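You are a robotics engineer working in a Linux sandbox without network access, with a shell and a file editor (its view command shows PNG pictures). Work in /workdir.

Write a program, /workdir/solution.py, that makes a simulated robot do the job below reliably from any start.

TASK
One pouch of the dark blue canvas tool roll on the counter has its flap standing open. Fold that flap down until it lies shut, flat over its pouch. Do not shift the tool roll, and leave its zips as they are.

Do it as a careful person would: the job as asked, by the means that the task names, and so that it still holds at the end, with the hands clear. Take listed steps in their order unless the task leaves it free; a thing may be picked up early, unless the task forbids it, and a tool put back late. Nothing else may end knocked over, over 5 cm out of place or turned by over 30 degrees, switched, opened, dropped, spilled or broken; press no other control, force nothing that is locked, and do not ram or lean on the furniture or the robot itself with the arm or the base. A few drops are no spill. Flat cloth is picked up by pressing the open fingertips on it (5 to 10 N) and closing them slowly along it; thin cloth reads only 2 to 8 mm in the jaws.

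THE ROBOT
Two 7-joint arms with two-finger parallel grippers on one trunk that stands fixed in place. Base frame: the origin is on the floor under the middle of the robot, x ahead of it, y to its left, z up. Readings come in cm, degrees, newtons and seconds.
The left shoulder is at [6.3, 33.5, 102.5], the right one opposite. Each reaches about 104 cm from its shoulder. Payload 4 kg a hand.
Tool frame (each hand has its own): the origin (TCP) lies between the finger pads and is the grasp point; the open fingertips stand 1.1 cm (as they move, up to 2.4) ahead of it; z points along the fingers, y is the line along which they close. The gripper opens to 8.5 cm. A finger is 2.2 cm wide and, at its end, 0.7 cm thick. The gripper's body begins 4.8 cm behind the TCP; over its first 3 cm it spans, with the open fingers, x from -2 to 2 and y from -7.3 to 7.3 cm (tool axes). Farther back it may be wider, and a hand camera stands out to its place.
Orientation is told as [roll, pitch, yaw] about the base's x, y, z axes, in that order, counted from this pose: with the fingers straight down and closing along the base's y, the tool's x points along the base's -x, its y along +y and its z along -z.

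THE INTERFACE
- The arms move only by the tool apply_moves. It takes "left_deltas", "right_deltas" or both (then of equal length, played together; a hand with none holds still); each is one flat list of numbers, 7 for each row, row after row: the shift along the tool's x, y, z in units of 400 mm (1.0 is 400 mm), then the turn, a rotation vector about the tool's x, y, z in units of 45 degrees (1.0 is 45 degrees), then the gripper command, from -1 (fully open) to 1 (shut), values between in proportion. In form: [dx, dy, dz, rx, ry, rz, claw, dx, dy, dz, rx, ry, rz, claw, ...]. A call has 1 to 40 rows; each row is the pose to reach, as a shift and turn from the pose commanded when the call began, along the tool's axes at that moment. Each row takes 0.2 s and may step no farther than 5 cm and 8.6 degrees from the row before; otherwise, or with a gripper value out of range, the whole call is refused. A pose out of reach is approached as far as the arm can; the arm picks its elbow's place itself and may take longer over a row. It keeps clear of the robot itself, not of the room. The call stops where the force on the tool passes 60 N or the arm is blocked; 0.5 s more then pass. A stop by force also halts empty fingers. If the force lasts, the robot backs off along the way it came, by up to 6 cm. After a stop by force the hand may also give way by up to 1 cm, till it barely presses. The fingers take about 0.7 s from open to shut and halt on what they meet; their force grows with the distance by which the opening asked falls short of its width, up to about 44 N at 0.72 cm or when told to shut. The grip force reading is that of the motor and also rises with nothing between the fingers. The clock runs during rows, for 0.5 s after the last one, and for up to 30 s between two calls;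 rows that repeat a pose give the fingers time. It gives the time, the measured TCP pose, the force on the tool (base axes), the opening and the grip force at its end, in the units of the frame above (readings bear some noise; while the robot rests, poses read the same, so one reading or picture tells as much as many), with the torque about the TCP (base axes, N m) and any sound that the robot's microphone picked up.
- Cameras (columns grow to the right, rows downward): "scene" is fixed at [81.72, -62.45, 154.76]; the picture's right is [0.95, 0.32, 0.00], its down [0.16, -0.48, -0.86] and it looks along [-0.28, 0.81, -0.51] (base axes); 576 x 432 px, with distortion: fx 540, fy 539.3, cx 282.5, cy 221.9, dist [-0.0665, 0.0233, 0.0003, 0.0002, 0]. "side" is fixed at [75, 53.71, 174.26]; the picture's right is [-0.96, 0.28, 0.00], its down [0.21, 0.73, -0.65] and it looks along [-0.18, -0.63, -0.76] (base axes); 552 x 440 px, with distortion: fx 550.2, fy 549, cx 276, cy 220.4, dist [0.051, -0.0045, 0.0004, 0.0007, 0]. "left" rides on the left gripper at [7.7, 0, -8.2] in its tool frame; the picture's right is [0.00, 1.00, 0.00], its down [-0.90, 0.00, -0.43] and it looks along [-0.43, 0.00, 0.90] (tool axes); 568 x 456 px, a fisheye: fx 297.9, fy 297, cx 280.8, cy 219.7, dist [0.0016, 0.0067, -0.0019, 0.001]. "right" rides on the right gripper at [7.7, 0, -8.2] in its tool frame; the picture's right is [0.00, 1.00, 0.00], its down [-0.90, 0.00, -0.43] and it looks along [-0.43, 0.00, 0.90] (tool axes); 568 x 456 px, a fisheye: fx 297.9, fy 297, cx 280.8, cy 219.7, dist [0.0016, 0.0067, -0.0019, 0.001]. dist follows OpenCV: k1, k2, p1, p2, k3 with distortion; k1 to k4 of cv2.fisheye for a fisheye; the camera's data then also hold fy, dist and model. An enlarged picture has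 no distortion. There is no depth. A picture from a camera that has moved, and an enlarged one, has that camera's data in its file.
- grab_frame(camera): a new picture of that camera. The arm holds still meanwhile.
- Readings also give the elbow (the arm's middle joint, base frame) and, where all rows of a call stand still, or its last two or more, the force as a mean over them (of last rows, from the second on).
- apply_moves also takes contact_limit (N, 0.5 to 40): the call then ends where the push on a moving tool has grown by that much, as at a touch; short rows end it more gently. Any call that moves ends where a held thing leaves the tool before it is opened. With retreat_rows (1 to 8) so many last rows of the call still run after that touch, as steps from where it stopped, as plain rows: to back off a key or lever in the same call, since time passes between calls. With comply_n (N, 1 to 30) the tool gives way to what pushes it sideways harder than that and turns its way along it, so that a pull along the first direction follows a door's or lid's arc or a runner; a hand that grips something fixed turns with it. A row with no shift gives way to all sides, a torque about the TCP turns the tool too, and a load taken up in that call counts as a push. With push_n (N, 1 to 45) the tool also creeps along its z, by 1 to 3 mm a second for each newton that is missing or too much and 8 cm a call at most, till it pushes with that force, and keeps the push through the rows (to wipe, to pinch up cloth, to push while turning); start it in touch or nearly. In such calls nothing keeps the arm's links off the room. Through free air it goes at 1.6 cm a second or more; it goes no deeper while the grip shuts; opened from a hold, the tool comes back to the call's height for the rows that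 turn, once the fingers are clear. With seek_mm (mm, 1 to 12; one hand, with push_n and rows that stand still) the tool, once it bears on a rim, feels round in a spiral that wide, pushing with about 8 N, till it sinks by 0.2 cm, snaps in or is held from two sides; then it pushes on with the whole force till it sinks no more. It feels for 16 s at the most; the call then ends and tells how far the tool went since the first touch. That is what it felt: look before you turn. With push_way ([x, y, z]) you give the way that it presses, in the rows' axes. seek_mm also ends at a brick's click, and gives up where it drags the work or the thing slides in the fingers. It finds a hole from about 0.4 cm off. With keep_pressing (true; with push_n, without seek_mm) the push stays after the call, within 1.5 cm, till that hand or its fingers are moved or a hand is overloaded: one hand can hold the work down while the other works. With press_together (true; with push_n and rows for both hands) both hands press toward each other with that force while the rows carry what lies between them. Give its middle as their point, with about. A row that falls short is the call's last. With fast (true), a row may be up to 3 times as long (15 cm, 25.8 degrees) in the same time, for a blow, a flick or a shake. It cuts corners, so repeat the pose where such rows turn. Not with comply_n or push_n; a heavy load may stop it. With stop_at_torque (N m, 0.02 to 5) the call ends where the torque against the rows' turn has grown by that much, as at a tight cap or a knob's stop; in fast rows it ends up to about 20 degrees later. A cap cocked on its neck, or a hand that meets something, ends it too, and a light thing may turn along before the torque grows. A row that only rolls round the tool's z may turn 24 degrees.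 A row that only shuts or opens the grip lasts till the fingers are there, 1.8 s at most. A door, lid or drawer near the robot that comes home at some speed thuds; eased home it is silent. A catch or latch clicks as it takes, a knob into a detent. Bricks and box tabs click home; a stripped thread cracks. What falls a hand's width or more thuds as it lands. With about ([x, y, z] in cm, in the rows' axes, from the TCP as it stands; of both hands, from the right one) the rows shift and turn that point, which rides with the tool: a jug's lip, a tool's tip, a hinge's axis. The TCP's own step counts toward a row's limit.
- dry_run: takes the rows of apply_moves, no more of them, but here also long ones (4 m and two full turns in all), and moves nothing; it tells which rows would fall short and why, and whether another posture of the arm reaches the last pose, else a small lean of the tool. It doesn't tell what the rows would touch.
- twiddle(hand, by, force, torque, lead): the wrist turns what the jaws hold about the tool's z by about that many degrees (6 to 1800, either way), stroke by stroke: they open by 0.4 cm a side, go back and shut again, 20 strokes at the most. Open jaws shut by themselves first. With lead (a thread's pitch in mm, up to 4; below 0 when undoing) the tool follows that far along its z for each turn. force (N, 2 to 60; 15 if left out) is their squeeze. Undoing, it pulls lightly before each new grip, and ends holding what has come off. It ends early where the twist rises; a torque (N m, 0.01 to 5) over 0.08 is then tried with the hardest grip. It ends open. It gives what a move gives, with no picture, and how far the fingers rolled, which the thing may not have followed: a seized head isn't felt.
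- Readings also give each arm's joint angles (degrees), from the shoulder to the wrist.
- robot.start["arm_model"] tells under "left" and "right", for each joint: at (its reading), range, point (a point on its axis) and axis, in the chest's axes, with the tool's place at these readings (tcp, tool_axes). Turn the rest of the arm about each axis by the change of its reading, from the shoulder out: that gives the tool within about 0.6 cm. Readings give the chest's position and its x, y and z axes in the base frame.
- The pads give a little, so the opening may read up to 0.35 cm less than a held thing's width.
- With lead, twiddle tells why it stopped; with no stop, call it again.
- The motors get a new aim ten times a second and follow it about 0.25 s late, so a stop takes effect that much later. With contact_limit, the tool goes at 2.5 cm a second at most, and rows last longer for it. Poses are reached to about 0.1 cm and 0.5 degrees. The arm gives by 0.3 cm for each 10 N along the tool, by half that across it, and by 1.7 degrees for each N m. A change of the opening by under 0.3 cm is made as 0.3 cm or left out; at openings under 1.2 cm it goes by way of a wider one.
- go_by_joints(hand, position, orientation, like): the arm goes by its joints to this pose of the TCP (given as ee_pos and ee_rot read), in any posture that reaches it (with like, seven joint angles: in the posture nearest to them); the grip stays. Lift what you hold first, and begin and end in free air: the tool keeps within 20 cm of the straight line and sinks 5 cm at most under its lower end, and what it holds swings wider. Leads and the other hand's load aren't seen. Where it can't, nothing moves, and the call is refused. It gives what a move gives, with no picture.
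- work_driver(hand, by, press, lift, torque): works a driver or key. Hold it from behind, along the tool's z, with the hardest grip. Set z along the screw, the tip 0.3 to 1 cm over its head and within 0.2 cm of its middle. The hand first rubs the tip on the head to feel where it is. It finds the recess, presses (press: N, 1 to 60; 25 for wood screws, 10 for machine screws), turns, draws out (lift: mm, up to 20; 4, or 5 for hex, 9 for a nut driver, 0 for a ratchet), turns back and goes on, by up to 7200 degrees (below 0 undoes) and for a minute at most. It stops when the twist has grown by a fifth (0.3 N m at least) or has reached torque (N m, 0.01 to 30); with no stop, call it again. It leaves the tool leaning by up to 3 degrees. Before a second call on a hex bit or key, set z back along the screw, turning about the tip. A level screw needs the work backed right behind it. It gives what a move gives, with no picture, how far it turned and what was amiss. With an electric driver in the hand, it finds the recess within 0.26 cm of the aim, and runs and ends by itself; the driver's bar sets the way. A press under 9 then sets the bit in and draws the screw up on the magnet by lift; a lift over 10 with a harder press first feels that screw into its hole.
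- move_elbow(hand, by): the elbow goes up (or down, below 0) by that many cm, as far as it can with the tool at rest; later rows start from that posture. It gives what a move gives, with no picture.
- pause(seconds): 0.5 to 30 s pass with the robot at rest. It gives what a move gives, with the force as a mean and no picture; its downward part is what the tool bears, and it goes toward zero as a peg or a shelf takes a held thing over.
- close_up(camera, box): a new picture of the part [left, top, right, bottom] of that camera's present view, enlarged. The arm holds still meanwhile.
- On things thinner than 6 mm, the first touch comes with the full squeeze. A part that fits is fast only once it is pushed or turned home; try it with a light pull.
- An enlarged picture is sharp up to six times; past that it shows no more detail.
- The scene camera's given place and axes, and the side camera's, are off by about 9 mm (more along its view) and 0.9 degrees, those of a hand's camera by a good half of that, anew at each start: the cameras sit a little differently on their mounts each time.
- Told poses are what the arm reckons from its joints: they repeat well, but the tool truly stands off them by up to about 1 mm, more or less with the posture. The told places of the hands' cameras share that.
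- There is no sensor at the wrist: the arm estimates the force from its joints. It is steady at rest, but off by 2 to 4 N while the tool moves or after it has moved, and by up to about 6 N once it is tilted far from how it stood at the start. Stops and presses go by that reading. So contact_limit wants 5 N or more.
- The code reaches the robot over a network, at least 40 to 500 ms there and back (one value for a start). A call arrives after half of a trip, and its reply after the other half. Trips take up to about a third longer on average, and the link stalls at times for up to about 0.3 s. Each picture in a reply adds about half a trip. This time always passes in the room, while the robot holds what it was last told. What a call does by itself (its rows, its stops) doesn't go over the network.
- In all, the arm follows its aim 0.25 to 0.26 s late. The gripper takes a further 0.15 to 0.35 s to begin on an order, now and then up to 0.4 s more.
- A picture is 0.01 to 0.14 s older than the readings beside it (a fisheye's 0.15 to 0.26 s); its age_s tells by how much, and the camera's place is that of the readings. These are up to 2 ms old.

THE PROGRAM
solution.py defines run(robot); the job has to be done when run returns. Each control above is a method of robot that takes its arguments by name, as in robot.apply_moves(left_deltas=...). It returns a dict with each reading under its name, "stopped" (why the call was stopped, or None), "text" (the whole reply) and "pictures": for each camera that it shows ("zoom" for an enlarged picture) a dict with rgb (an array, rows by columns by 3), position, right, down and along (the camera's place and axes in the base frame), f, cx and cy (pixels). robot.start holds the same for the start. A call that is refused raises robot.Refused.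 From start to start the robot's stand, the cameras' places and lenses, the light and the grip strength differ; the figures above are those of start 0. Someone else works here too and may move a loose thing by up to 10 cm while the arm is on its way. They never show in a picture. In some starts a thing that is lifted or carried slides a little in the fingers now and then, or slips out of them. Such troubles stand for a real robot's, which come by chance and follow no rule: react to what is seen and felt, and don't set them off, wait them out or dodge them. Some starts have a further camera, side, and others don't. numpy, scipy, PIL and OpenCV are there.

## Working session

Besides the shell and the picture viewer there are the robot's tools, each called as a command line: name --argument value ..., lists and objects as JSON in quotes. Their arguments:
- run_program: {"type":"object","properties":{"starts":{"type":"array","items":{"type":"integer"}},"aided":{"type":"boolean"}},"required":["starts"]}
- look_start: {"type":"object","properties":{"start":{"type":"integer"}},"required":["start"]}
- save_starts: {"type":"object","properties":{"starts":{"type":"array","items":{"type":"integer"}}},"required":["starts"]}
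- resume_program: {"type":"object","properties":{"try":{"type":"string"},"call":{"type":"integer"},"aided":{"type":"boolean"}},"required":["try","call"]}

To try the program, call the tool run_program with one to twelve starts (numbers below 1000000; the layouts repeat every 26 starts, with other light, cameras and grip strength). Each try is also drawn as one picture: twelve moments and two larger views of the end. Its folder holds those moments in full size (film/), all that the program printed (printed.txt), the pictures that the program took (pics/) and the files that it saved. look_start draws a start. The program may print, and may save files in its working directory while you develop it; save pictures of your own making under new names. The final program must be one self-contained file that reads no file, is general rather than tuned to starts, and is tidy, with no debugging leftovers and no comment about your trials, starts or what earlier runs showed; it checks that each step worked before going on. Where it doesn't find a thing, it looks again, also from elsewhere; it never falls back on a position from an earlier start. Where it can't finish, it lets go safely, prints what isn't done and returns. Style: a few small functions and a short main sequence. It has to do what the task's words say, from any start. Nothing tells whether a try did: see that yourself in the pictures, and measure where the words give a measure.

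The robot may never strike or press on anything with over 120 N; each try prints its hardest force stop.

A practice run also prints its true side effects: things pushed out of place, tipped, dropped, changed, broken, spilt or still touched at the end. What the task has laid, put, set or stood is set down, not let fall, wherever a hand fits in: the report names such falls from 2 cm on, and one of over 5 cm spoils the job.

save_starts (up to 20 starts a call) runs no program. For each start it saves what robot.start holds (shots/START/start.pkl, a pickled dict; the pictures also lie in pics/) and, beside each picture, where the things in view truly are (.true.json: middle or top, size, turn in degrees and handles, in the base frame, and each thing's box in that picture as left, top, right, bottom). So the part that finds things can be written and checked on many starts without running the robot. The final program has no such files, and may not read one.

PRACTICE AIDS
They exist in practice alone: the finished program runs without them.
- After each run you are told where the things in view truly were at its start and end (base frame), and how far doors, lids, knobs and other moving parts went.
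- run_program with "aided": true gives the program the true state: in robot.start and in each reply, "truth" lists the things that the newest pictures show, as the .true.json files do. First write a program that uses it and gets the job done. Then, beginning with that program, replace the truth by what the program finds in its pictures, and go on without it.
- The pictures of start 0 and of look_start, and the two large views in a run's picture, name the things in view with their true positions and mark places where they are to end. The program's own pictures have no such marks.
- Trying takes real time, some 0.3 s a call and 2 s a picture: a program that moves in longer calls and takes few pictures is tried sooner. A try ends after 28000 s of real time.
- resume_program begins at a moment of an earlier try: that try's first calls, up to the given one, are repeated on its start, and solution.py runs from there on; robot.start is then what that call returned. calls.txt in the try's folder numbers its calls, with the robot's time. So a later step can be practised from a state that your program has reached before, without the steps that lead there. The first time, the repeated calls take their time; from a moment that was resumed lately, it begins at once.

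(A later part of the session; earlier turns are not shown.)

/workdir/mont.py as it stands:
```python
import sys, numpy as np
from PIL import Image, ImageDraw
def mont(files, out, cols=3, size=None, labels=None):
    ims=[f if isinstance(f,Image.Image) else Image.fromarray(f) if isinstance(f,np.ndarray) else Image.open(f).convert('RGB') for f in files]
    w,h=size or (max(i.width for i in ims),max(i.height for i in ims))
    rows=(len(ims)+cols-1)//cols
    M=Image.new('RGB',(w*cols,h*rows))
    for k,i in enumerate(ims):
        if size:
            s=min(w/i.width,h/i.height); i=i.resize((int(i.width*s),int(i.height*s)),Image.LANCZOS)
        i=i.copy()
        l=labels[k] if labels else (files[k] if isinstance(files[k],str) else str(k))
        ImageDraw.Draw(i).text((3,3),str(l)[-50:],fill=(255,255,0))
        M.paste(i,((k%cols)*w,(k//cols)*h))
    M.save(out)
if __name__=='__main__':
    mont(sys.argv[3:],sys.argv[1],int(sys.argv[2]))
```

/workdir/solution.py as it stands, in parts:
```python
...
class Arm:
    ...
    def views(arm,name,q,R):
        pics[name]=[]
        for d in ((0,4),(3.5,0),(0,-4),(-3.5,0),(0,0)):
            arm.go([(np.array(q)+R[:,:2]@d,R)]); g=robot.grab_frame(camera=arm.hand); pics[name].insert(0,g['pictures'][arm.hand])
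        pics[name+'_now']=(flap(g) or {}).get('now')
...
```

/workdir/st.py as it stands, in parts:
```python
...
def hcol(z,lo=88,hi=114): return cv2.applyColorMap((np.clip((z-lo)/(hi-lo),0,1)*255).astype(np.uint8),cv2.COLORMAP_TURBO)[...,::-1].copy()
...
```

run_program --starts '[0,1,3,5,7,10,14,19]' --aided true

```text
start 0: the program ran to its end; ended at 88 s after 60 calls; force stops 0; side effects: none; picture: runs/007_start0/film.png
truly, at the start (base frame, cm): second pouch flap middle [81.2, 11.2, 102.9], turned to 94.2 degrees (shut 0.0, open 110.0); hanging loop middle [66.9, 27.4, 92.4], its own corners [[62.2, 26.3, 91.7], [64.8, 19.2, 91.9], [74.4, 30.4, 92.6], [69.8, 32.3, 92.3]], 100% lying open
truly, at the end (base frame, cm): second pouch flap middle [86.4, 8.6, 96.4], turned to -0.0 degrees (shut 0.0, open 110.0); first pouch flap middle [75.6, 19.3, 100.2], turned to -0.0 degrees (shut 0.0, open 110.0); second pouch zip middle [80.5, -2.4, 94.5], slid to 20.3 (shut 0.0, open 20.3); hanging loop middle [66.9, 27.4, 92.4], its own corners [[62.2, 26.3, 91.7], [64.8, 19.2, 91.9], [74.4, 30.4, 92.6], [69.8, 32.3, 92.3]], 100% lying open; tool roll end panel middle [76.8, 20.5, 94.2], turned to -0.0 degrees (shut 0.0, open 25.0); first pouch zip middle [85.9, 19.4, 103.5], slid to 0.0 (shut 0.0, open 21.2); closing strap middle [83.0, -13.7, 91.5], turned to 0.7 degrees (shut 0.0, open 80.0); strap buckle middle [82.2, -19.0, 90.7], turned to 0.1 degrees (shut 0.0, open 50.0); third pouch flap middle [95.1, -2.4, 97.9], turned to -0.0 degrees (shut 0.0, open 110.0); canvas tool roll middle [85.3, 8.7, 95.3], turned -45.0 degrees; hex key middle [88.4, 10.6, 92.7], turned 35.0 degrees; tool roll third panel middle [96.0, -1.2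, 93.2], turned to -0.0 degrees (shut 0.0, open 25.0)
truly, parts that move: second pouch flap turns from 0 (shut) to 110 (open) degrees: 94.2 at the start, -0 to 94.2 on the way, -0 at the end; first pouch flap turns from 0 (shut) to 110 (open) degrees: 0 at the start, 0 to 0 on the way, -0 at the end; tool roll end panel turns from 0 (shut) to 25 (open) degrees: -0 at the start, -0 to -0 on the way, -0 at the end; first pouch zip slides from 0 (shut) to 212 (open) mm: -0 at the start, -0 to -0 on the way, 0 at the end; second pouch zip slides from 0 (shut) to 203 (open) mm: 203 at the start, 203 to 203 on the way, 203 at the end; closing strap turns from 0 (shut) to 80 (open) degrees: 0.7 at the start, 0.7 to 0.7 on the way, 0.7 at the end; strap buckle turns from 0 (shut) to 50 (open) degrees: 0.1 at the start, 0.1 to 0.1 on the way, 0.1 at the end; third pouch flap turns from 0 (shut) to 110 (open) degrees: -0 at the start, -0 to -0 on the way, -0 at the end
["stopped in row 11 (left hand): the force on the tool changed by as much as was asked; the commanded pose now lies on the row's line, as far along as the tool got"]
touch [84.93, 5.85, 98.82] [0.0, -0.9, 1.1] [85.27996302  5.96624784 98.20854346]
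{'sr_now': 94.2, 'sl_now': 94.2, 'open_now': 94.2, 'half_now': 66.3, 'shut_now': -0.0}

start 1: the program ran to its end; ended at 85 s after 60 calls; force stops 0; side effects: none; picture: runs/007_start1/film.png
truly, at the start (base frame, cm): second pouch flap middle [84.7, 7.7, 102.9], turned to 94.2 degrees (shut 0.0, open 110.0); hanging loop middle [70.4, 23.9, 92.4], its own corners [[65.7, 22.8, 91.7], [68.4, 15.7, 91.9], [77.9, 26.9, 92.6], [73.3, 28.8, 92.3]], 100% lying open
truly, at the end (base frame, cm): second pouch flap middle [89.9, 5.1, 96.4], turned to -0.0 degrees (shut 0.0, open 110.0); second pouch zip middle [84.0, -5.9, 94.5], slid to 20.3 (shut 0.0, open 20.3); first pouch flap middle [79.1, 15.8, 100.2], turned to -0.0 degrees (shut 0.0, open 110.0); hanging loop middle [70.4, 23.9, 92.4], its own corners [[65.7, 22.8, 91.7], [68.4, 15.7, 91.9], [77.9, 26.9, 92.6], [73.3, 28.8, 92.3]], 100% lying open; closing strap middle [86.5, -17.2, 91.5], turned to 0.7 degrees (shut 0.0, open 80.0); strap buckle middle [85.8, -22.5, 90.7], turned to 0.1 degrees (shut 0.0, open 50.0); tool roll end panel middle [80.4, 17.0, 94.2], turned to -0.0 degrees (shut 0.0, open 25.0); first pouch zip middle [89.5, 15.9, 103.5], slid to 0.0 (shut 0.0, open 21.2); third pouch flap middle [98.7, -5.9, 97.9], turned to -0.0 degrees (shut 0.0, open 110.0); canvas tool roll middle [88.9, 5.2, 95.3], turned -45.0 degrees; hex key middle [91.9, 7.1, 92.7], turned 35.0 degrees; tool roll third panel middle [99.5, -4.6, 93.2], turned to -0.0 degrees (shut 0.0, open 25.0)
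truly, parts that move: second pouch flap turns from 0 (shut) to 110 (open) degrees: 94.2 at the start, -0 to 94.2 on the way, -0 at the end; first pouch flap turns from 0 (shut) to 110 (open) degrees: 0 at the start, 0 to 0 on the way, -0 at the end; tool roll end panel turns from 0 (shut) to 25 (open) degrees: -0 at the start, -0 to -0 on the way, -0 at the end; second pouch zip slides from 0 (shut) to 203 (open) mm: 203 at the start, 203 to 203 on the way, 203 at the end; closing strap turns from 0 (shut) to 80 (open) degrees: 0.7 at the start, 0.7 to 0.7 on the way, 0.7 at the end; strap buckle turns from 0 (shut) to 50 (open) degrees: 0.1 at the start, 0.1 to 0.1 on the way, 0.1 at the end; third pouch flap turns from 0 (shut) to 110 (open) degrees: -0 at the start, -0 to -0 on the way, -0 at the end; first pouch zip slides from 0 (shut) to 212 (open) mm: -0 at the start, -0 to -0 on the way, 0 at the end
["stopped in row 11 (left hand): the force on the tool changed by as much as was asked; the commanded pose now lies on the row's line, as far along as the tool got"]
touch [88.48, 2.32, 98.86] [-0.3, -0.1, 4.2] [88.82205308  2.51351822 98.22278933]
{'sr_now': 94.2, 'sl_now': 94.2, 'open_now': 94.2, 'half_now': 41.6, 'shut_now': -0.0}

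start 3: the program ran to its end; ended at 84 s after 60 calls; force stops 0; side effects: none; picture: runs/007_start3/film.png
truly, at the start (base frame, cm): second pouch flap middle [81.2, 11.3, 102.9], turned to 94.2 degrees (shut 0.0, open 110.0); hanging loop middle [66.9, 27.4, 92.4], its own corners [[62.2, 26.4, 91.7], [64.8, 19.2, 91.9], [74.4, 30.4, 92.6], [69.8, 32.4, 92.3]], 100% lying open; first pouch flap middle [75.5, 19.3, 100.2], turned to 0.0 degrees (shut 0.0, open 110.0)
truly, at the end (base frame, cm): second pouch flap middle [86.4, 8.7, 96.4], turned to -0.0 degrees (shut 0.0, open 110.0); first pouch flap middle [75.5, 19.3, 100.2], turned to -0.0 degrees (shut 0.0, open 110.0); second pouch zip middle [80.5, -2.4, 94.5], slid to 20.3 (shut 0.0, open 20.3); hanging loop middle [66.9, 27.4, 92.4], its own corners [[62.2, 26.4, 91.7], [64.8, 19.2, 91.9], [74.4, 30.4, 92.6], [69.8, 32.4, 92.3]], 100% lying open; tool roll end panel middle [76.8, 20.6, 94.2], turned to -0.0 degrees (shut 0.0, open 25.0); first pouch zip middle [85.9, 19.4, 103.5], slid to 0.0 (shut 0.0, open 21.2); closing strap middle [83.0, -13.7, 91.5], turned to 0.7 degrees (shut 0.0, open 80.0); strap buckle middle [82.3, -19.0, 90.7], turned to 0.1 degrees (shut 0.0, open 50.0); third pouch flap middle [95.1, -2.4, 97.9], turned to -0.0 degrees (shut 0.0, open 110.0); canvas tool roll middle [85.3, 8.8, 95.3], turned -45.0 degrees; hex key middle [88.4, 10.6, 92.7], turned 35.0 degrees; tool roll third panel middle [96.0, -1.1, 93.2], turned to -0.0 degrees (shut 0.0, open 25.0)
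truly, parts that move: second pouch flap turns from 0 (shut) to 110 (open) degrees: 94.2 at the start, -0 to 94.2 on the way, -0 at the end; first pouch flap turns from 0 (shut) to 110 (open) degrees: 0 at the start, 0 to 0 on the way, -0 at the end; tool roll end panel turns from 0 (shut) to 25 (open) degrees: -0 at the start, -0 to -0 on the way, -0 at the end; first pouch zip slides from 0 (shut) to 212 (open) mm: -0 at the start, -0 to -0 on the way, 0 at the end; second pouch zip slides from 0 (shut) to 203 (open) mm: 203 at the start, 203 to 203 on the way, 203 at the end; closing strap turns from 0 (shut) to 80 (open) degrees: 0.7 at the start, 0.7 to 0.7 on the way, 0.7 at the end; strap buckle turns from 0 (shut) to 50 (open) degrees: 0.1 at the start, 0.1 to 0.1 on the way, 0.1 at the end; third pouch flap turns from 0 (shut) to 110 (open) degrees: -0 at the start, -0 to -0 on the way, -0 at the end
["stopped in row 11 (left hand): the force on the tool changed by as much as was asked; the commanded pose now lies on the row's line, as far along as the tool got"]
touch [84.92, 5.87, 98.84] [-0.3, -1.2, 1.5] [85.27996302  5.96624784 98.20854346]
{'sr_now': 94.2, 'sl_now': 94.2, 'open_now': 94.2, 'half_now': 66.4, 'shut_now': -0.0}

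start 5: the program ran to its end; ended at 102 s after 60 calls; force stops 0; side effects: none; picture: runs/007_start5/film.png
truly, at the start (base frame, cm): second pouch flap middle [88.3, 11.2, 102.9], turned to 94.2 degrees (shut 0.0, open 110.0); hanging loop middle [74.0, 27.4, 92.4], its own corners [[69.3, 26.3, 91.7], [71.9, 19.2, 91.9], [81.5, 30.4, 92.6], [76.9, 32.3, 92.3]], 100% lying open; first pouch flap middle [82.6, 19.3, 100.2], turned to 0.0 degrees (shut 0.0, open 110.0)
truly, at the end (base frame, cm): second pouch flap middle [93.5, 8.6, 96.4], turned to -0.0 degrees (shut 0.0, open 110.0); second pouch zip middle [87.6, -2.4, 94.5], slid to 20.3 (shut 0.0, open 20.3); first pouch flap middle [82.6, 19.3, 100.2], turned to -0.0 degrees (shut 0.0, open 110.0); hanging loop middle [74.0, 27.4, 92.4], its own corners [[69.3, 26.3, 91.7], [71.9, 19.2, 91.9], [81.5, 30.4, 92.6], [76.9, 32.3, 92.3]], 100% lying open; closing strap middle [90.1, -13.7, 91.5], turned to 0.7 degrees (shut 0.0, open 80.0); strap buckle middle [89.3, -19.0, 90.7], turned to 0.1 degrees (shut 0.0, open 50.0); first pouch zip middle [93.0, 19.4, 103.5], slid to 0.0 (shut 0.0, open 21.2); third pouch flap middle [102.2, -2.4, 97.9], turned to -0.0 degrees (shut 0.0, open 110.0); tool roll end panel middle [83.9, 20.5, 94.2], turned to -0.0 degrees (shut 0.0, open 25.0); canvas tool roll middle [92.4, 8.7, 95.3], turned -45.0 degrees; hex key middle [95.5, 10.6, 92.7], turned 35.0 degrees; tool roll third panel middle [103.0, -1.2, 93.2], turned to -0.0 degrees (shut 0.0, open 25.0)
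truly, parts that move: second pouch flap turns from 0 (shut) to 110 (open) degrees: 94.2 at the start, -0 to 94.2 on the way, -0 at the end; first pouch flap turns from 0 (shut) to 110 (open) degrees: 0 at the start, 0 to 0 on the way, -0 at the end; second pouch zip slides from 0 (shut) to 203 (open) mm: 203 at the start, 203 to 203 on the way, 203 at the end; closing strap turns from 0 (shut) to 80 (open) degrees: 0.7 at the start, 0.7 to 0.7 on the way, 0.7 at the end; strap buckle turns from 0 (shut) to 50 (open) degrees: 0.1 at the start, 0.1 to 0.1 on the way, 0.1 at the end; third pouch flap turns from 0 (shut) to 110 (open) degrees: -0 at the start, -0 to -0 on the way, -0 at the end; first pouch zip slides from 0 (shut) to 212 (open) mm: -0 at the start, -0 to -0 on the way, 0 at the end; tool roll third panel turns from 0 (shut) to 25 (open) degrees: -0 at the start, -0 to -0 on the way, -0 at the end
["stopped in row 11 (left hand): the force on the tool changed by as much as was asked; the commanded pose now lies on the row's line, as far along as the tool got"]
touch [92.1, 5.75, 98.83] [0.1, -2.3, 0.2] [92.37996302  5.96624784 98.20854346]
{'sr_now': 94.2, 'sl_now': 94.2, 'open_now': 94.2, 'half_now': 66.2, 'shut_now': -0.0}

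start 7: the program ran to its end; ended at 89 s after 60 calls; force stops 0; side effects: none; picture: runs/007_start7/film.png
truly, at the start (base frame, cm): second pouch flap middle [84.7, 7.7, 102.9], turned to 94.2 degrees (shut 0.0, open 110.0)
truly, at the end (base frame, cm): second pouch flap middle [89.9, 5.1, 96.4], turned to -0.0 degrees (shut 0.0, open 110.0); second pouch zip middle [84.0, -6.0, 94.5], slid to 20.3 (shut 0.0, open 20.3); first pouch flap middle [79.1, 15.8, 100.2], turned to -0.0 degrees (shut 0.0, open 110.0); hanging loop middle [70.4, 23.9, 92.4], its own corners [[65.7, 22.8, 91.7], [68.4, 15.6, 91.9], [77.9, 26.9, 92.6], [73.3, 28.8, 92.3]], 100% lying open; closing strap middle [86.5, -17.3, 91.5], turned to 0.7 degrees (shut 0.0, open 80.0); strap buckle middle [85.8, -22.5, 90.7], turned to 0.1 degrees (shut 0.0, open 50.0); tool roll end panel middle [80.4, 17.0, 94.2], turned to -0.0 degrees (shut 0.0, open 25.0); first pouch zip middle [89.5, 15.9, 103.5], slid to 0.0 (shut 0.0, open 21.2); third pouch flap middle [98.7, -6.0, 97.9], turned to -0.0 degrees (shut 0.0, open 110.0); canvas tool roll middle [88.9, 5.2, 95.3], turned -45.0 degrees; hex key middle [91.9, 7.1, 92.7], turned 35.0 degrees; tool roll third panel middle [99.5, -4.7, 93.2], turned to -0.0 degrees (shut 0.0, open 25.0)
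truly, parts that move: second pouch flap turns from 0 (shut) to 110 (open) degrees: 94.2 at the start, -0 to 94.2 on the way, -0 at the end; first pouch flap turns from 0 (shut) to 110 (open) degrees: 0 at the start, 0 to 0 on the way, -0 at the end; tool roll end panel turns from 0 (shut) to 25 (open) degrees: -0 at the start, -0 to -0 on the way, -0 at the end; second pouch zip slides from 0 (shut) to 203 (open) mm: 203 at the start, 203 to 203 on the way, 203 at the end; closing strap turns from 0 (shut) to 80 (open) degrees: 0.7 at the start, 0.7 to 0.7 on the way, 0.7 at the end; strap buckle turns from 0 (shut) to 50 (open) degrees: 0.1 at the start, 0.1 to 0.1 on the way, 0.1 at the end; third pouch flap turns from 0 (shut) to 110 (open) degrees: -0 at the start, -0 to -0 on the way, -0 at the end; first pouch zip slides from 0 (shut) to 212 (open) mm: -0 at the start, -0 to -0 on the way, 0 at the end
["stopped in row 11 (left hand): the force on the tool changed by as much as was asked; the commanded pose now lies on the row's line, as far along as the tool got"]
touch [88.48, 2.25, 98.72] [0.6, -0.9, 4.0] [88.82205308  2.41351822 98.22278933]
{'sr_now': 94.2, 'sl_now': 94.2, 'open_now': 94.2, 'half_now': 53.5, 'shut_now': -0.0}

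start 10: the program ran to its end; ended at 87 s after 60 calls; force stops 0; side effects: none; picture: runs/007_start10/film.png
truly, at the start (base frame, cm): second pouch flap middle [84.7, 7.7, 102.9], turned to 94.2 degrees (shut 0.0, open 110.0)
truly, at the end (base frame, cm): second pouch flap middle [89.9, 5.1, 96.4], turned to -0.0 degrees (shut 0.0, open 110.0); second pouch zip middle [84.0, -6.0, 94.5], slid to 20.3 (shut 0.0, open 20.3); first pouch flap middle [79.1, 15.8, 100.2], turned to -0.0 degrees (shut 0.0, open 110.0); hanging loop middle [70.4, 23.9, 92.4], its own corners [[65.7, 22.8, 91.7], [68.4, 15.6, 91.9], [77.9, 26.9, 92.6], [73.3, 28.8, 92.3]], 100% lying open; closing strap middle [86.5, -17.3, 91.5], turned to 0.7 degrees (shut 0.0, open 80.0); strap buckle middle [85.8, -22.5, 90.7], turned to 0.1 degrees (shut 0.0, open 50.0); tool roll end panel middle [80.4, 17.0, 94.2], turned to -0.0 degrees (shut 0.0, open 25.0); first pouch zip middle [89.5, 15.9, 103.5], slid to 0.0 (shut 0.0, open 21.2); third pouch flap middle [98.7, -6.0, 97.9], turned to -0.0 degrees (shut 0.0, open 110.0); canvas tool roll middle [88.9, 5.2, 95.3], turned -45.0 degrees; hex key middle [91.9, 7.1, 92.7], turned 35.0 degrees; tool roll third panel middle [99.5, -4.7, 93.2], turned to -0.0 degrees (shut 0.0, open 25.0)
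truly, parts that move: second pouch flap turns from 0 (shut) to 110 (open) degrees: 94.2 at the start, -0 to 94.2 on the way, -0 at the end; first pouch flap turns from 0 (shut) to 110 (open) degrees: 0 at the start, 0 to 0 on the way, -0 at the end; tool roll end panel turns from 0 (shut) to 25 (open) degrees: -0 at the start, -0 to -0 on the way, -0 at the end; second pouch zip slides from 0 (shut) to 203 (open) mm: 203 at the start, 203 to 203 on the way, 203 at the end; closing strap turns from 0 (shut) to 80 (open) degrees: 0.7 at the start, 0.7 to 0.7 on the way, 0.7 at the end; strap buckle turns from 0 (shut) to 50 (open) degrees: 0.1 at the start, 0.1 to 0.1 on the way, 0.1 at the end; third pouch flap turns from 0 (shut) to 110 (open) degrees: -0 at the start, -0 to -0 on the way, -0 at the end; first pouch zip slides from 0 (shut) to 212 (open) mm: -0 at the start, -0 to -0 on the way, 0 at the end
["stopped in row 11 (left hand): the force on the tool changed by as much as was asked; the commanded pose now lies on the row's line, as far along as the tool got"]
touch [88.44, 2.24, 98.73] [-1.6, 0.3, 1.8] [88.82205308  2.41351822 98.22278933]
{'sr_now': 94.2, 'sl_now': 94.2, 'open_now': 94.2, 'half_now': 52.8, 'shut_now': -0.0}

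start 14: the program ran to its end; ended at 80 s after 60 calls; force stops 0; side effects: none; picture: runs/007_start14/film.png
truly, at the start (base frame, cm): second pouch flap middle [88.3, 11.2, 102.9], turned to 94.2 degrees (shut 0.0, open 110.0); hanging loop middle [74.0, 27.4, 92.4], its own corners [[69.3, 26.3, 91.7], [71.9, 19.2, 91.9], [81.5, 30.4, 92.6], [76.9, 32.3, 92.3]], 100% lying open
truly, at the end (base frame, cm): second pouch flap middle [93.5, 8.6, 96.4], turned to -0.0 degrees (shut 0.0, open 110.0); second pouch zip middle [87.6, -2.4, 94.5], slid to 20.3 (shut 0.0, open 20.3); first pouch flap middle [82.6, 19.3, 100.2], turned to -0.0 degrees (shut 0.0, open 110.0); hanging loop middle [74.0, 27.4, 92.4], its own corners [[69.3, 26.3, 91.7], [71.9, 19.2, 91.9], [81.5, 30.4, 92.6], [76.9, 32.3, 92.3]], 100% lying open; closing strap middle [90.1, -13.7, 91.5], turned to 0.7 degrees (shut 0.0, open 80.0); strap buckle middle [89.3, -19.0, 90.7], turned to 0.1 degrees (shut 0.0, open 50.0); first pouch zip middle [93.0, 19.4, 103.5], slid to 0.0 (shut 0.0, open 21.2); third pouch flap middle [102.2, -2.4, 97.9], turned to -0.0 degrees (shut 0.0, open 110.0); tool roll end panel middle [83.9, 20.5, 94.2], turned to -0.0 degrees (shut 0.0, open 25.0); canvas tool roll middle [92.4, 8.7, 95.3], turned -45.0 degrees; hex key middle [95.5, 10.6, 92.7], turned 35.0 degrees; tool roll third panel middle [103.0, -1.2, 93.2], turned to -0.0 degrees (shut 0.0, open 25.0)
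truly, parts that move: second pouch flap turns from 0 (shut) to 110 (open) degrees: 94.2 at the start, -0 to 94.2 on the way, -0 at the end; first pouch flap turns from 0 (shut) to 110 (open) degrees: 0 at the start, 0 to 0 on the way, -0 at the end; second pouch zip slides from 0 (shut) to 203 (open) mm: 203 at the start, 203 to 203 on the way, 203 at the end; closing strap turns from 0 (shut) to 80 (open) degrees: 0.7 at the start, 0.7 to 0.7 on the way, 0.7 at the end; strap buckle turns from 0 (shut) to 50 (open) degrees: 0.1 at the start, 0.1 to 0.1 on the way, 0.1 at the end; third pouch flap turns from 0 (shut) to 110 (open) degrees: -0 at the start, -0 to -0 on the way, -0 at the end; first pouch zip slides from 0 (shut) to 212 (open) mm: -0 at the start, -0 to -0 on the way, 0 at the end; tool roll third panel turns from 0 (shut) to 25 (open) degrees: -0 at the start, -0 to -0 on the way, -0 at the end
["stopped in row 11 (left hand): the force on the tool changed by as much as was asked; the commanded pose now lies on the row's line, as far along as the tool got"]
touch [92.05, 5.85, 98.78] [-1.4, -2.9, 1.9] [92.37996302  5.96624784 98.20854346]
{'sr_now': 94.2, 'sl_now': 94.2, 'open_now': 94.2, 'half_now': 40.8, 'shut_now': -0.0}

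start 19: the program ran to its end; ended at 78 s after 60 calls; force stops 0; side effects: none; picture: runs/007_start19/film.png
truly, at the start (base frame, cm): second pouch flap middle [88.3, 11.2, 102.9], turned to 94.2 degrees (shut 0.0, open 110.0)
truly, at the end (base frame, cm): second pouch flap middle [93.5, 8.6, 96.4], turned to -0.0 degrees (shut 0.0, open 110.0); second pouch zip middle [87.6, -2.4, 94.5], slid to 20.3 (shut 0.0, open 20.3); first pouch flap middle [82.6, 19.3, 100.2], turned to -0.0 degrees (shut 0.0, open 110.0); hanging loop middle [74.0, 27.4, 92.4], its own corners [[69.3, 26.3, 91.7], [71.9, 19.2, 91.9], [81.5, 30.4, 92.6], [76.9, 32.3, 92.3]], 100% lying open; closing strap middle [90.1, -13.7, 91.5], turned to 0.7 degrees (shut 0.0, open 80.0); strap buckle middle [89.3, -19.0, 90.7], turned to 0.1 degrees (shut 0.0, open 50.0); first pouch zip middle [93.0, 19.4, 103.5], slid to 0.0 (shut 0.0, open 21.2); third pouch flap middle [102.2, -2.4, 97.9], turned to -0.0 degrees (shut 0.0, open 110.0); tool roll end panel middle [83.9, 20.5, 94.2], turned to -0.0 degrees (shut 0.0, open 25.0); canvas tool roll middle [92.4, 8.7, 95.3], turned -45.0 degrees; hex key middle [95.5, 10.6, 92.7], turned 35.0 degrees
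truly, parts that move: second pouch flap turns from 0 (shut) to 110 (open) degrees: 94.2 at the start, -0 to 94.2 on the way, -0 at the end; first pouch flap turns from 0 (shut) to 110 (open) degrees: 0 at the start, 0 to 0 on the way, -0 at the end; second pouch zip slides from 0 (shut) to 203 (open) mm: 203 at the start, 203 to 203 on the way, 203 at the end; closing strap turns from 0 (shut) to 80 (open) degrees: 0.7 at the start, 0.7 to 0.7 on the way, 0.7 at the end; strap buckle turns from 0 (shut) to 50 (open) degrees: 0.1 at the start, 0.1 to 0.1 on the way, 0.1 at the end; third pouch flap turns from 0 (shut) to 110 (open) degrees: -0 at the start, -0 to -0 on the way, -0 at the end; first pouch zip slides from 0 (shut) to 212 (open) mm: -0 at the start, -0 to -0 on the way, 0 at the end; tool roll third panel turns from 0 (shut) to 25 (open) degrees: -0 at the start, -0 to -0 on the way, -0 at the end
["stopped in row 11 (left hand): the force on the tool changed by as much as was asked; the commanded pose now lies on the row's line, as far along as the tool got"]
touch [91.99, 5.76, 98.69] [0.5, 1.2, 3.1] [92.37996302  5.96624784 98.20854346]
{'sr_now': 94.2, 'sl_now': 94.2, 'open_now': 94.2, 'half_now': 66.3, 'shut_now': -0.0}
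```

```bash
cd /workdir; cat > vis.py <<'E'
import cv2
import numpy as np
from scipy import ndimage

UP = np.array([0.0, 0.0, 1.0])

def unit(v):
    return np.asarray(v, float) / np.linalg.norm(v)

def camera_axes(view):
    return np.array([view["right"], view["down"], view["along"]], float)

def project(view, points):
    x, y, z = np.moveaxis((points - view["position"]) @ camera_axes(view).T, -1, 0)
    r = np.hypot(x, y) + 1e-9
    angle = np.arctan2(r, z)
    scale = angle * np.polyval([*view["dist"][::-1], 1.0], angle ** 2) / r
    return np.stack([view["cx"] + view["f"] * x * scale,
                     view["cy"] + view["fy"] * y * scale], -1).astype(np.float32)

def rays(view, stride=1):
    h, w = view["rgb"].shape[:2]
    u, v = np.meshgrid(*[(np.arange(n // stride) + 0.5) * n / (n // stride) - 0.5 for n in (w, h)])
    x, y = (u - view["cx"]) / view["f"], (v - view["cy"]) / view["fy"]
    r = np.hypot(x, y) + 1e-9
    angle = r
    for _ in range(8):
        angle = r / np.polyval([*view["dist"][::-1], 1.0], angle ** 2)
    return np.stack([x * np.sin(angle) / r, y * np.sin(angle) / r, np.cos(angle)], -1) @ camera_axes(view)

def grey(view):
    return np.log(cv2.GaussianBlur(view["rgb"].astype(np.float32).mean(2), (0, 0), 0.7) + 12)

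def likeness(a, b, size=7):
    def mean(image):
        return cv2.blur(image, (size, size))
    ma, mb = mean(a), mean(b)
    spread = (np.maximum(mean(a * a) - ma * ma, 0) + 1e-4) * (np.maximum(mean(b * b) - mb * mb, 0) + 1e-4)
    return (mean(a * b) - ma * mb) / np.sqrt(spread)

def stereo(view, others, near=18.0, far=110.0):
    origin, base, coarse = view["position"], grey(view), rays(view, 4)
    greys = [grey(other) for other in others]
    step = 0.7 / (view["f"] * max(np.linalg.norm(o["position"] - origin) for o in others))
    inverse = np.arange(1 / far, 1 / near, step)
    scores = np.empty((len(inverse), *base.shape), np.float32)
    for k, q in enumerate(inverse):
        maps = [cv2.resize(project(o, origin + coarse / q), base.shape[::-1]) for o in others]
        each = np.array([likeness(base, cv2.remap(g, m, None, cv2.INTER_LINEAR)) for g, m in zip(greys, maps)])
        scores[k] = (each.sum(0) - each.min(0)) / (len(others) - 1)
    best = scores.argmax(0)
    k = best.clip(1, len(inverse) - 2)
    a, b, c = (np.take_along_axis(scores, (k + i)[None], 0)[0] for i in (-1, 0, 1))
    q = inverse[k] + step * np.clip(0.5 * (a - c) / np.minimum(a - 2 * b + c, -1e-6), -1, 1)
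    return origin + rays(view) / q[..., None], np.where(best == k, b, 0)

def blueness(view):
    rgb = cv2.GaussianBlur(view["rgb"].astype(np.float32), (0, 0), 1.5) + 3
    level = rgb.mean(2)
    white = np.median(rgb[level >= np.percentile(level, 80)], 0)
    rgb = rgb / white
    return rgb[..., 2] / rgb[..., 0], rgb.mean(2)
E
cat > t1.py <<'E'
from vis import *
from st import hcol, top
from mont import *
import pickle,time,os
S=[0,1,3,5,7,10,14,19]
out=[]
for s in S:
    D=pickle.load(open(f'runs/007_start{s}/views.pkl','rb')); C={}
    t=time.time()
    for k in ('sr','sl','open','half','shut'):
        C[k]=stereo(D[k][0],D[k][1:])
    print(s,time.time()-t); pickle.dump(C,open(f'v/c{s}.pkl','wb'))
    P,sc=C['open']; im=hcol(P[...,2]); im[sc<0.55]=0
    b,l=blueness(D['open'][0])
    out+=[D['open'][0]['rgb'],im,hcol(b,0.8,2.3)]
mont(out,'v/a.png',6,(330,265))
E
python3 t1.py
```

```text
0 14.247686386108398
1 11.355173587799072
3 12.837754726409912
5 14.096643686294556
7 12.936474561691284
10 14.004511833190918
14 12.037003755569458
19 12.674750328063965
```

View /workdir/v/a.png

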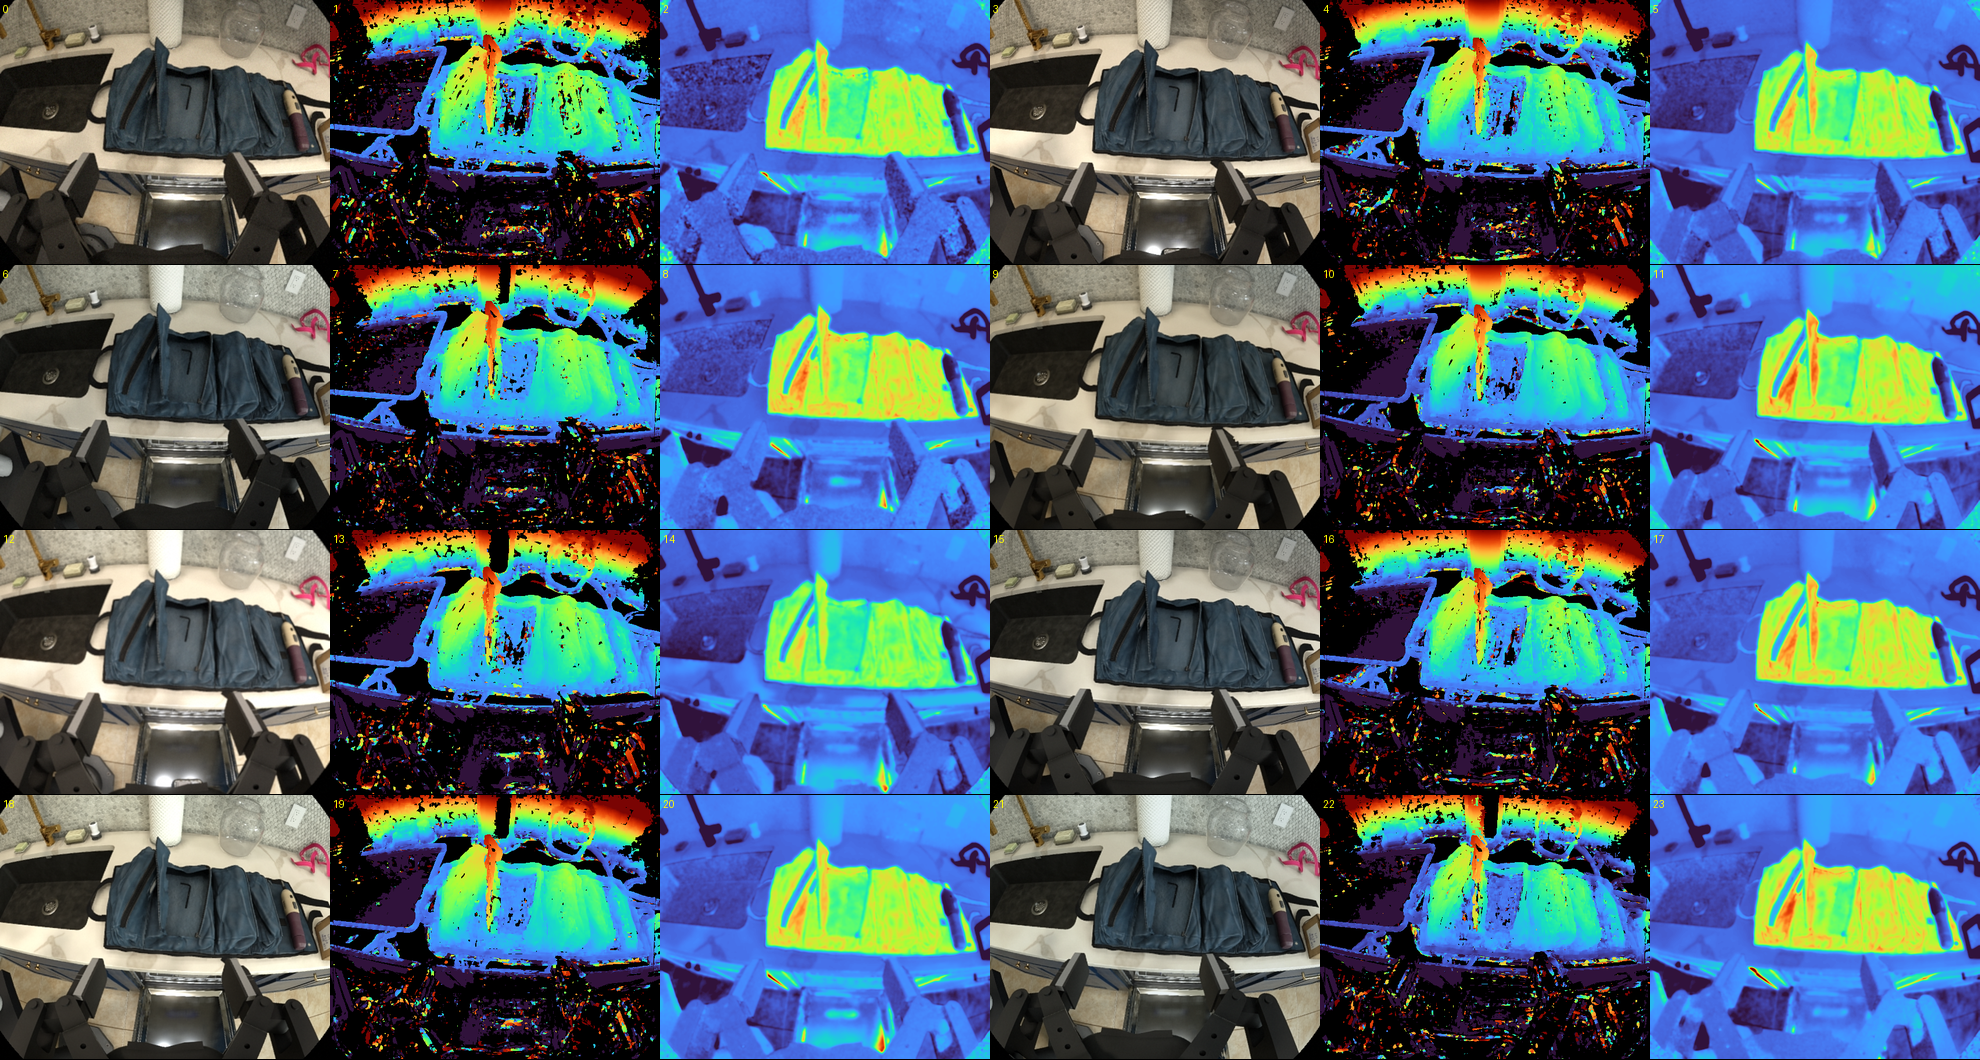

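```bash
cd /workdir; cat > t2.py <<'E'
from vis import *
from st import hcol, top
from mont import *
import pickle,time,os
def plot(a,b,col,xr,yr,k):
    im=np.zeros((int((yr[1]-yr[0])*k),int((xr[1]-xr[0])*k),3),np.uint8)
    for x in range(xr[0],xr[1]):
        if x%5==0: im[:,int((x-xr[0])*k)]=90 if x==0 else 45
    for y in range(yr[0]+1,yr[1]):
        if y%5==0: im[int((yr[1]-y)*k)]=90 if y==0 else 45
    i=((yr[1]-b)*k).astype(int); j=((a-xr[0])*k).astype(int); ok=(i>=0)&(j>=0)&(i<im.shape[0])&(j<im.shape[1])
    im[i[ok],j[ok]]=col[ok]; return im
def frame(f):
    ax=-unit(f['axis']); piv=np.array(f['pivot']); h=np.array(f['handles'][0]); c=piv+ax*((h-piv)@ax)
    fwd=unit(np.cross(ax,[0,0,1])); up=np.cross(fwd,ax); return c,np.array([fwd,ax,up])
if __name__=='__main__':
  out=[];lab=[]
  for s,k in [(0,'sr'),(0,'sl'),(0,'open'),(19,'open'),(14,'half'),(0,'shut')]:
    D=pickle.load(open(f'runs/007_start{s}/views.pkl','rb')); C=pickle.load(open(f'v/c{s}.pkl','rb'))
    c,F=frame(D['truth']); P,sc=C[k]; b,l=blueness(D[k][0])
    Q=(P[(sc>0.6)&(b>1.3)]-c)@F.T; Q=Q[np.argsort(Q[:,2])]
    col=lambda v,a,b: hcol(v[:,None],a,b)[:,0]
    m=abs(Q[:,1])<8; n=abs(Q[:,0])<4
    out+=[plot(Q[:,0],Q[:,1],col(Q[:,2],-8,14),(-25,25),(-15,15),9),plot(Q[m,0],Q[m,2],col(Q[m,1],-8,8),(-25,25),(-12,18),9),plot(Q[n,1],Q[n,2],col(Q[n,0],-4,4),(-25,25),(-12,18),9)]
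    lab+=[f'{s} {k}']*3
  mont(out,'v/a.png',3,labels=lab)
E
python3 t2.py
```

```text
(no output)
```

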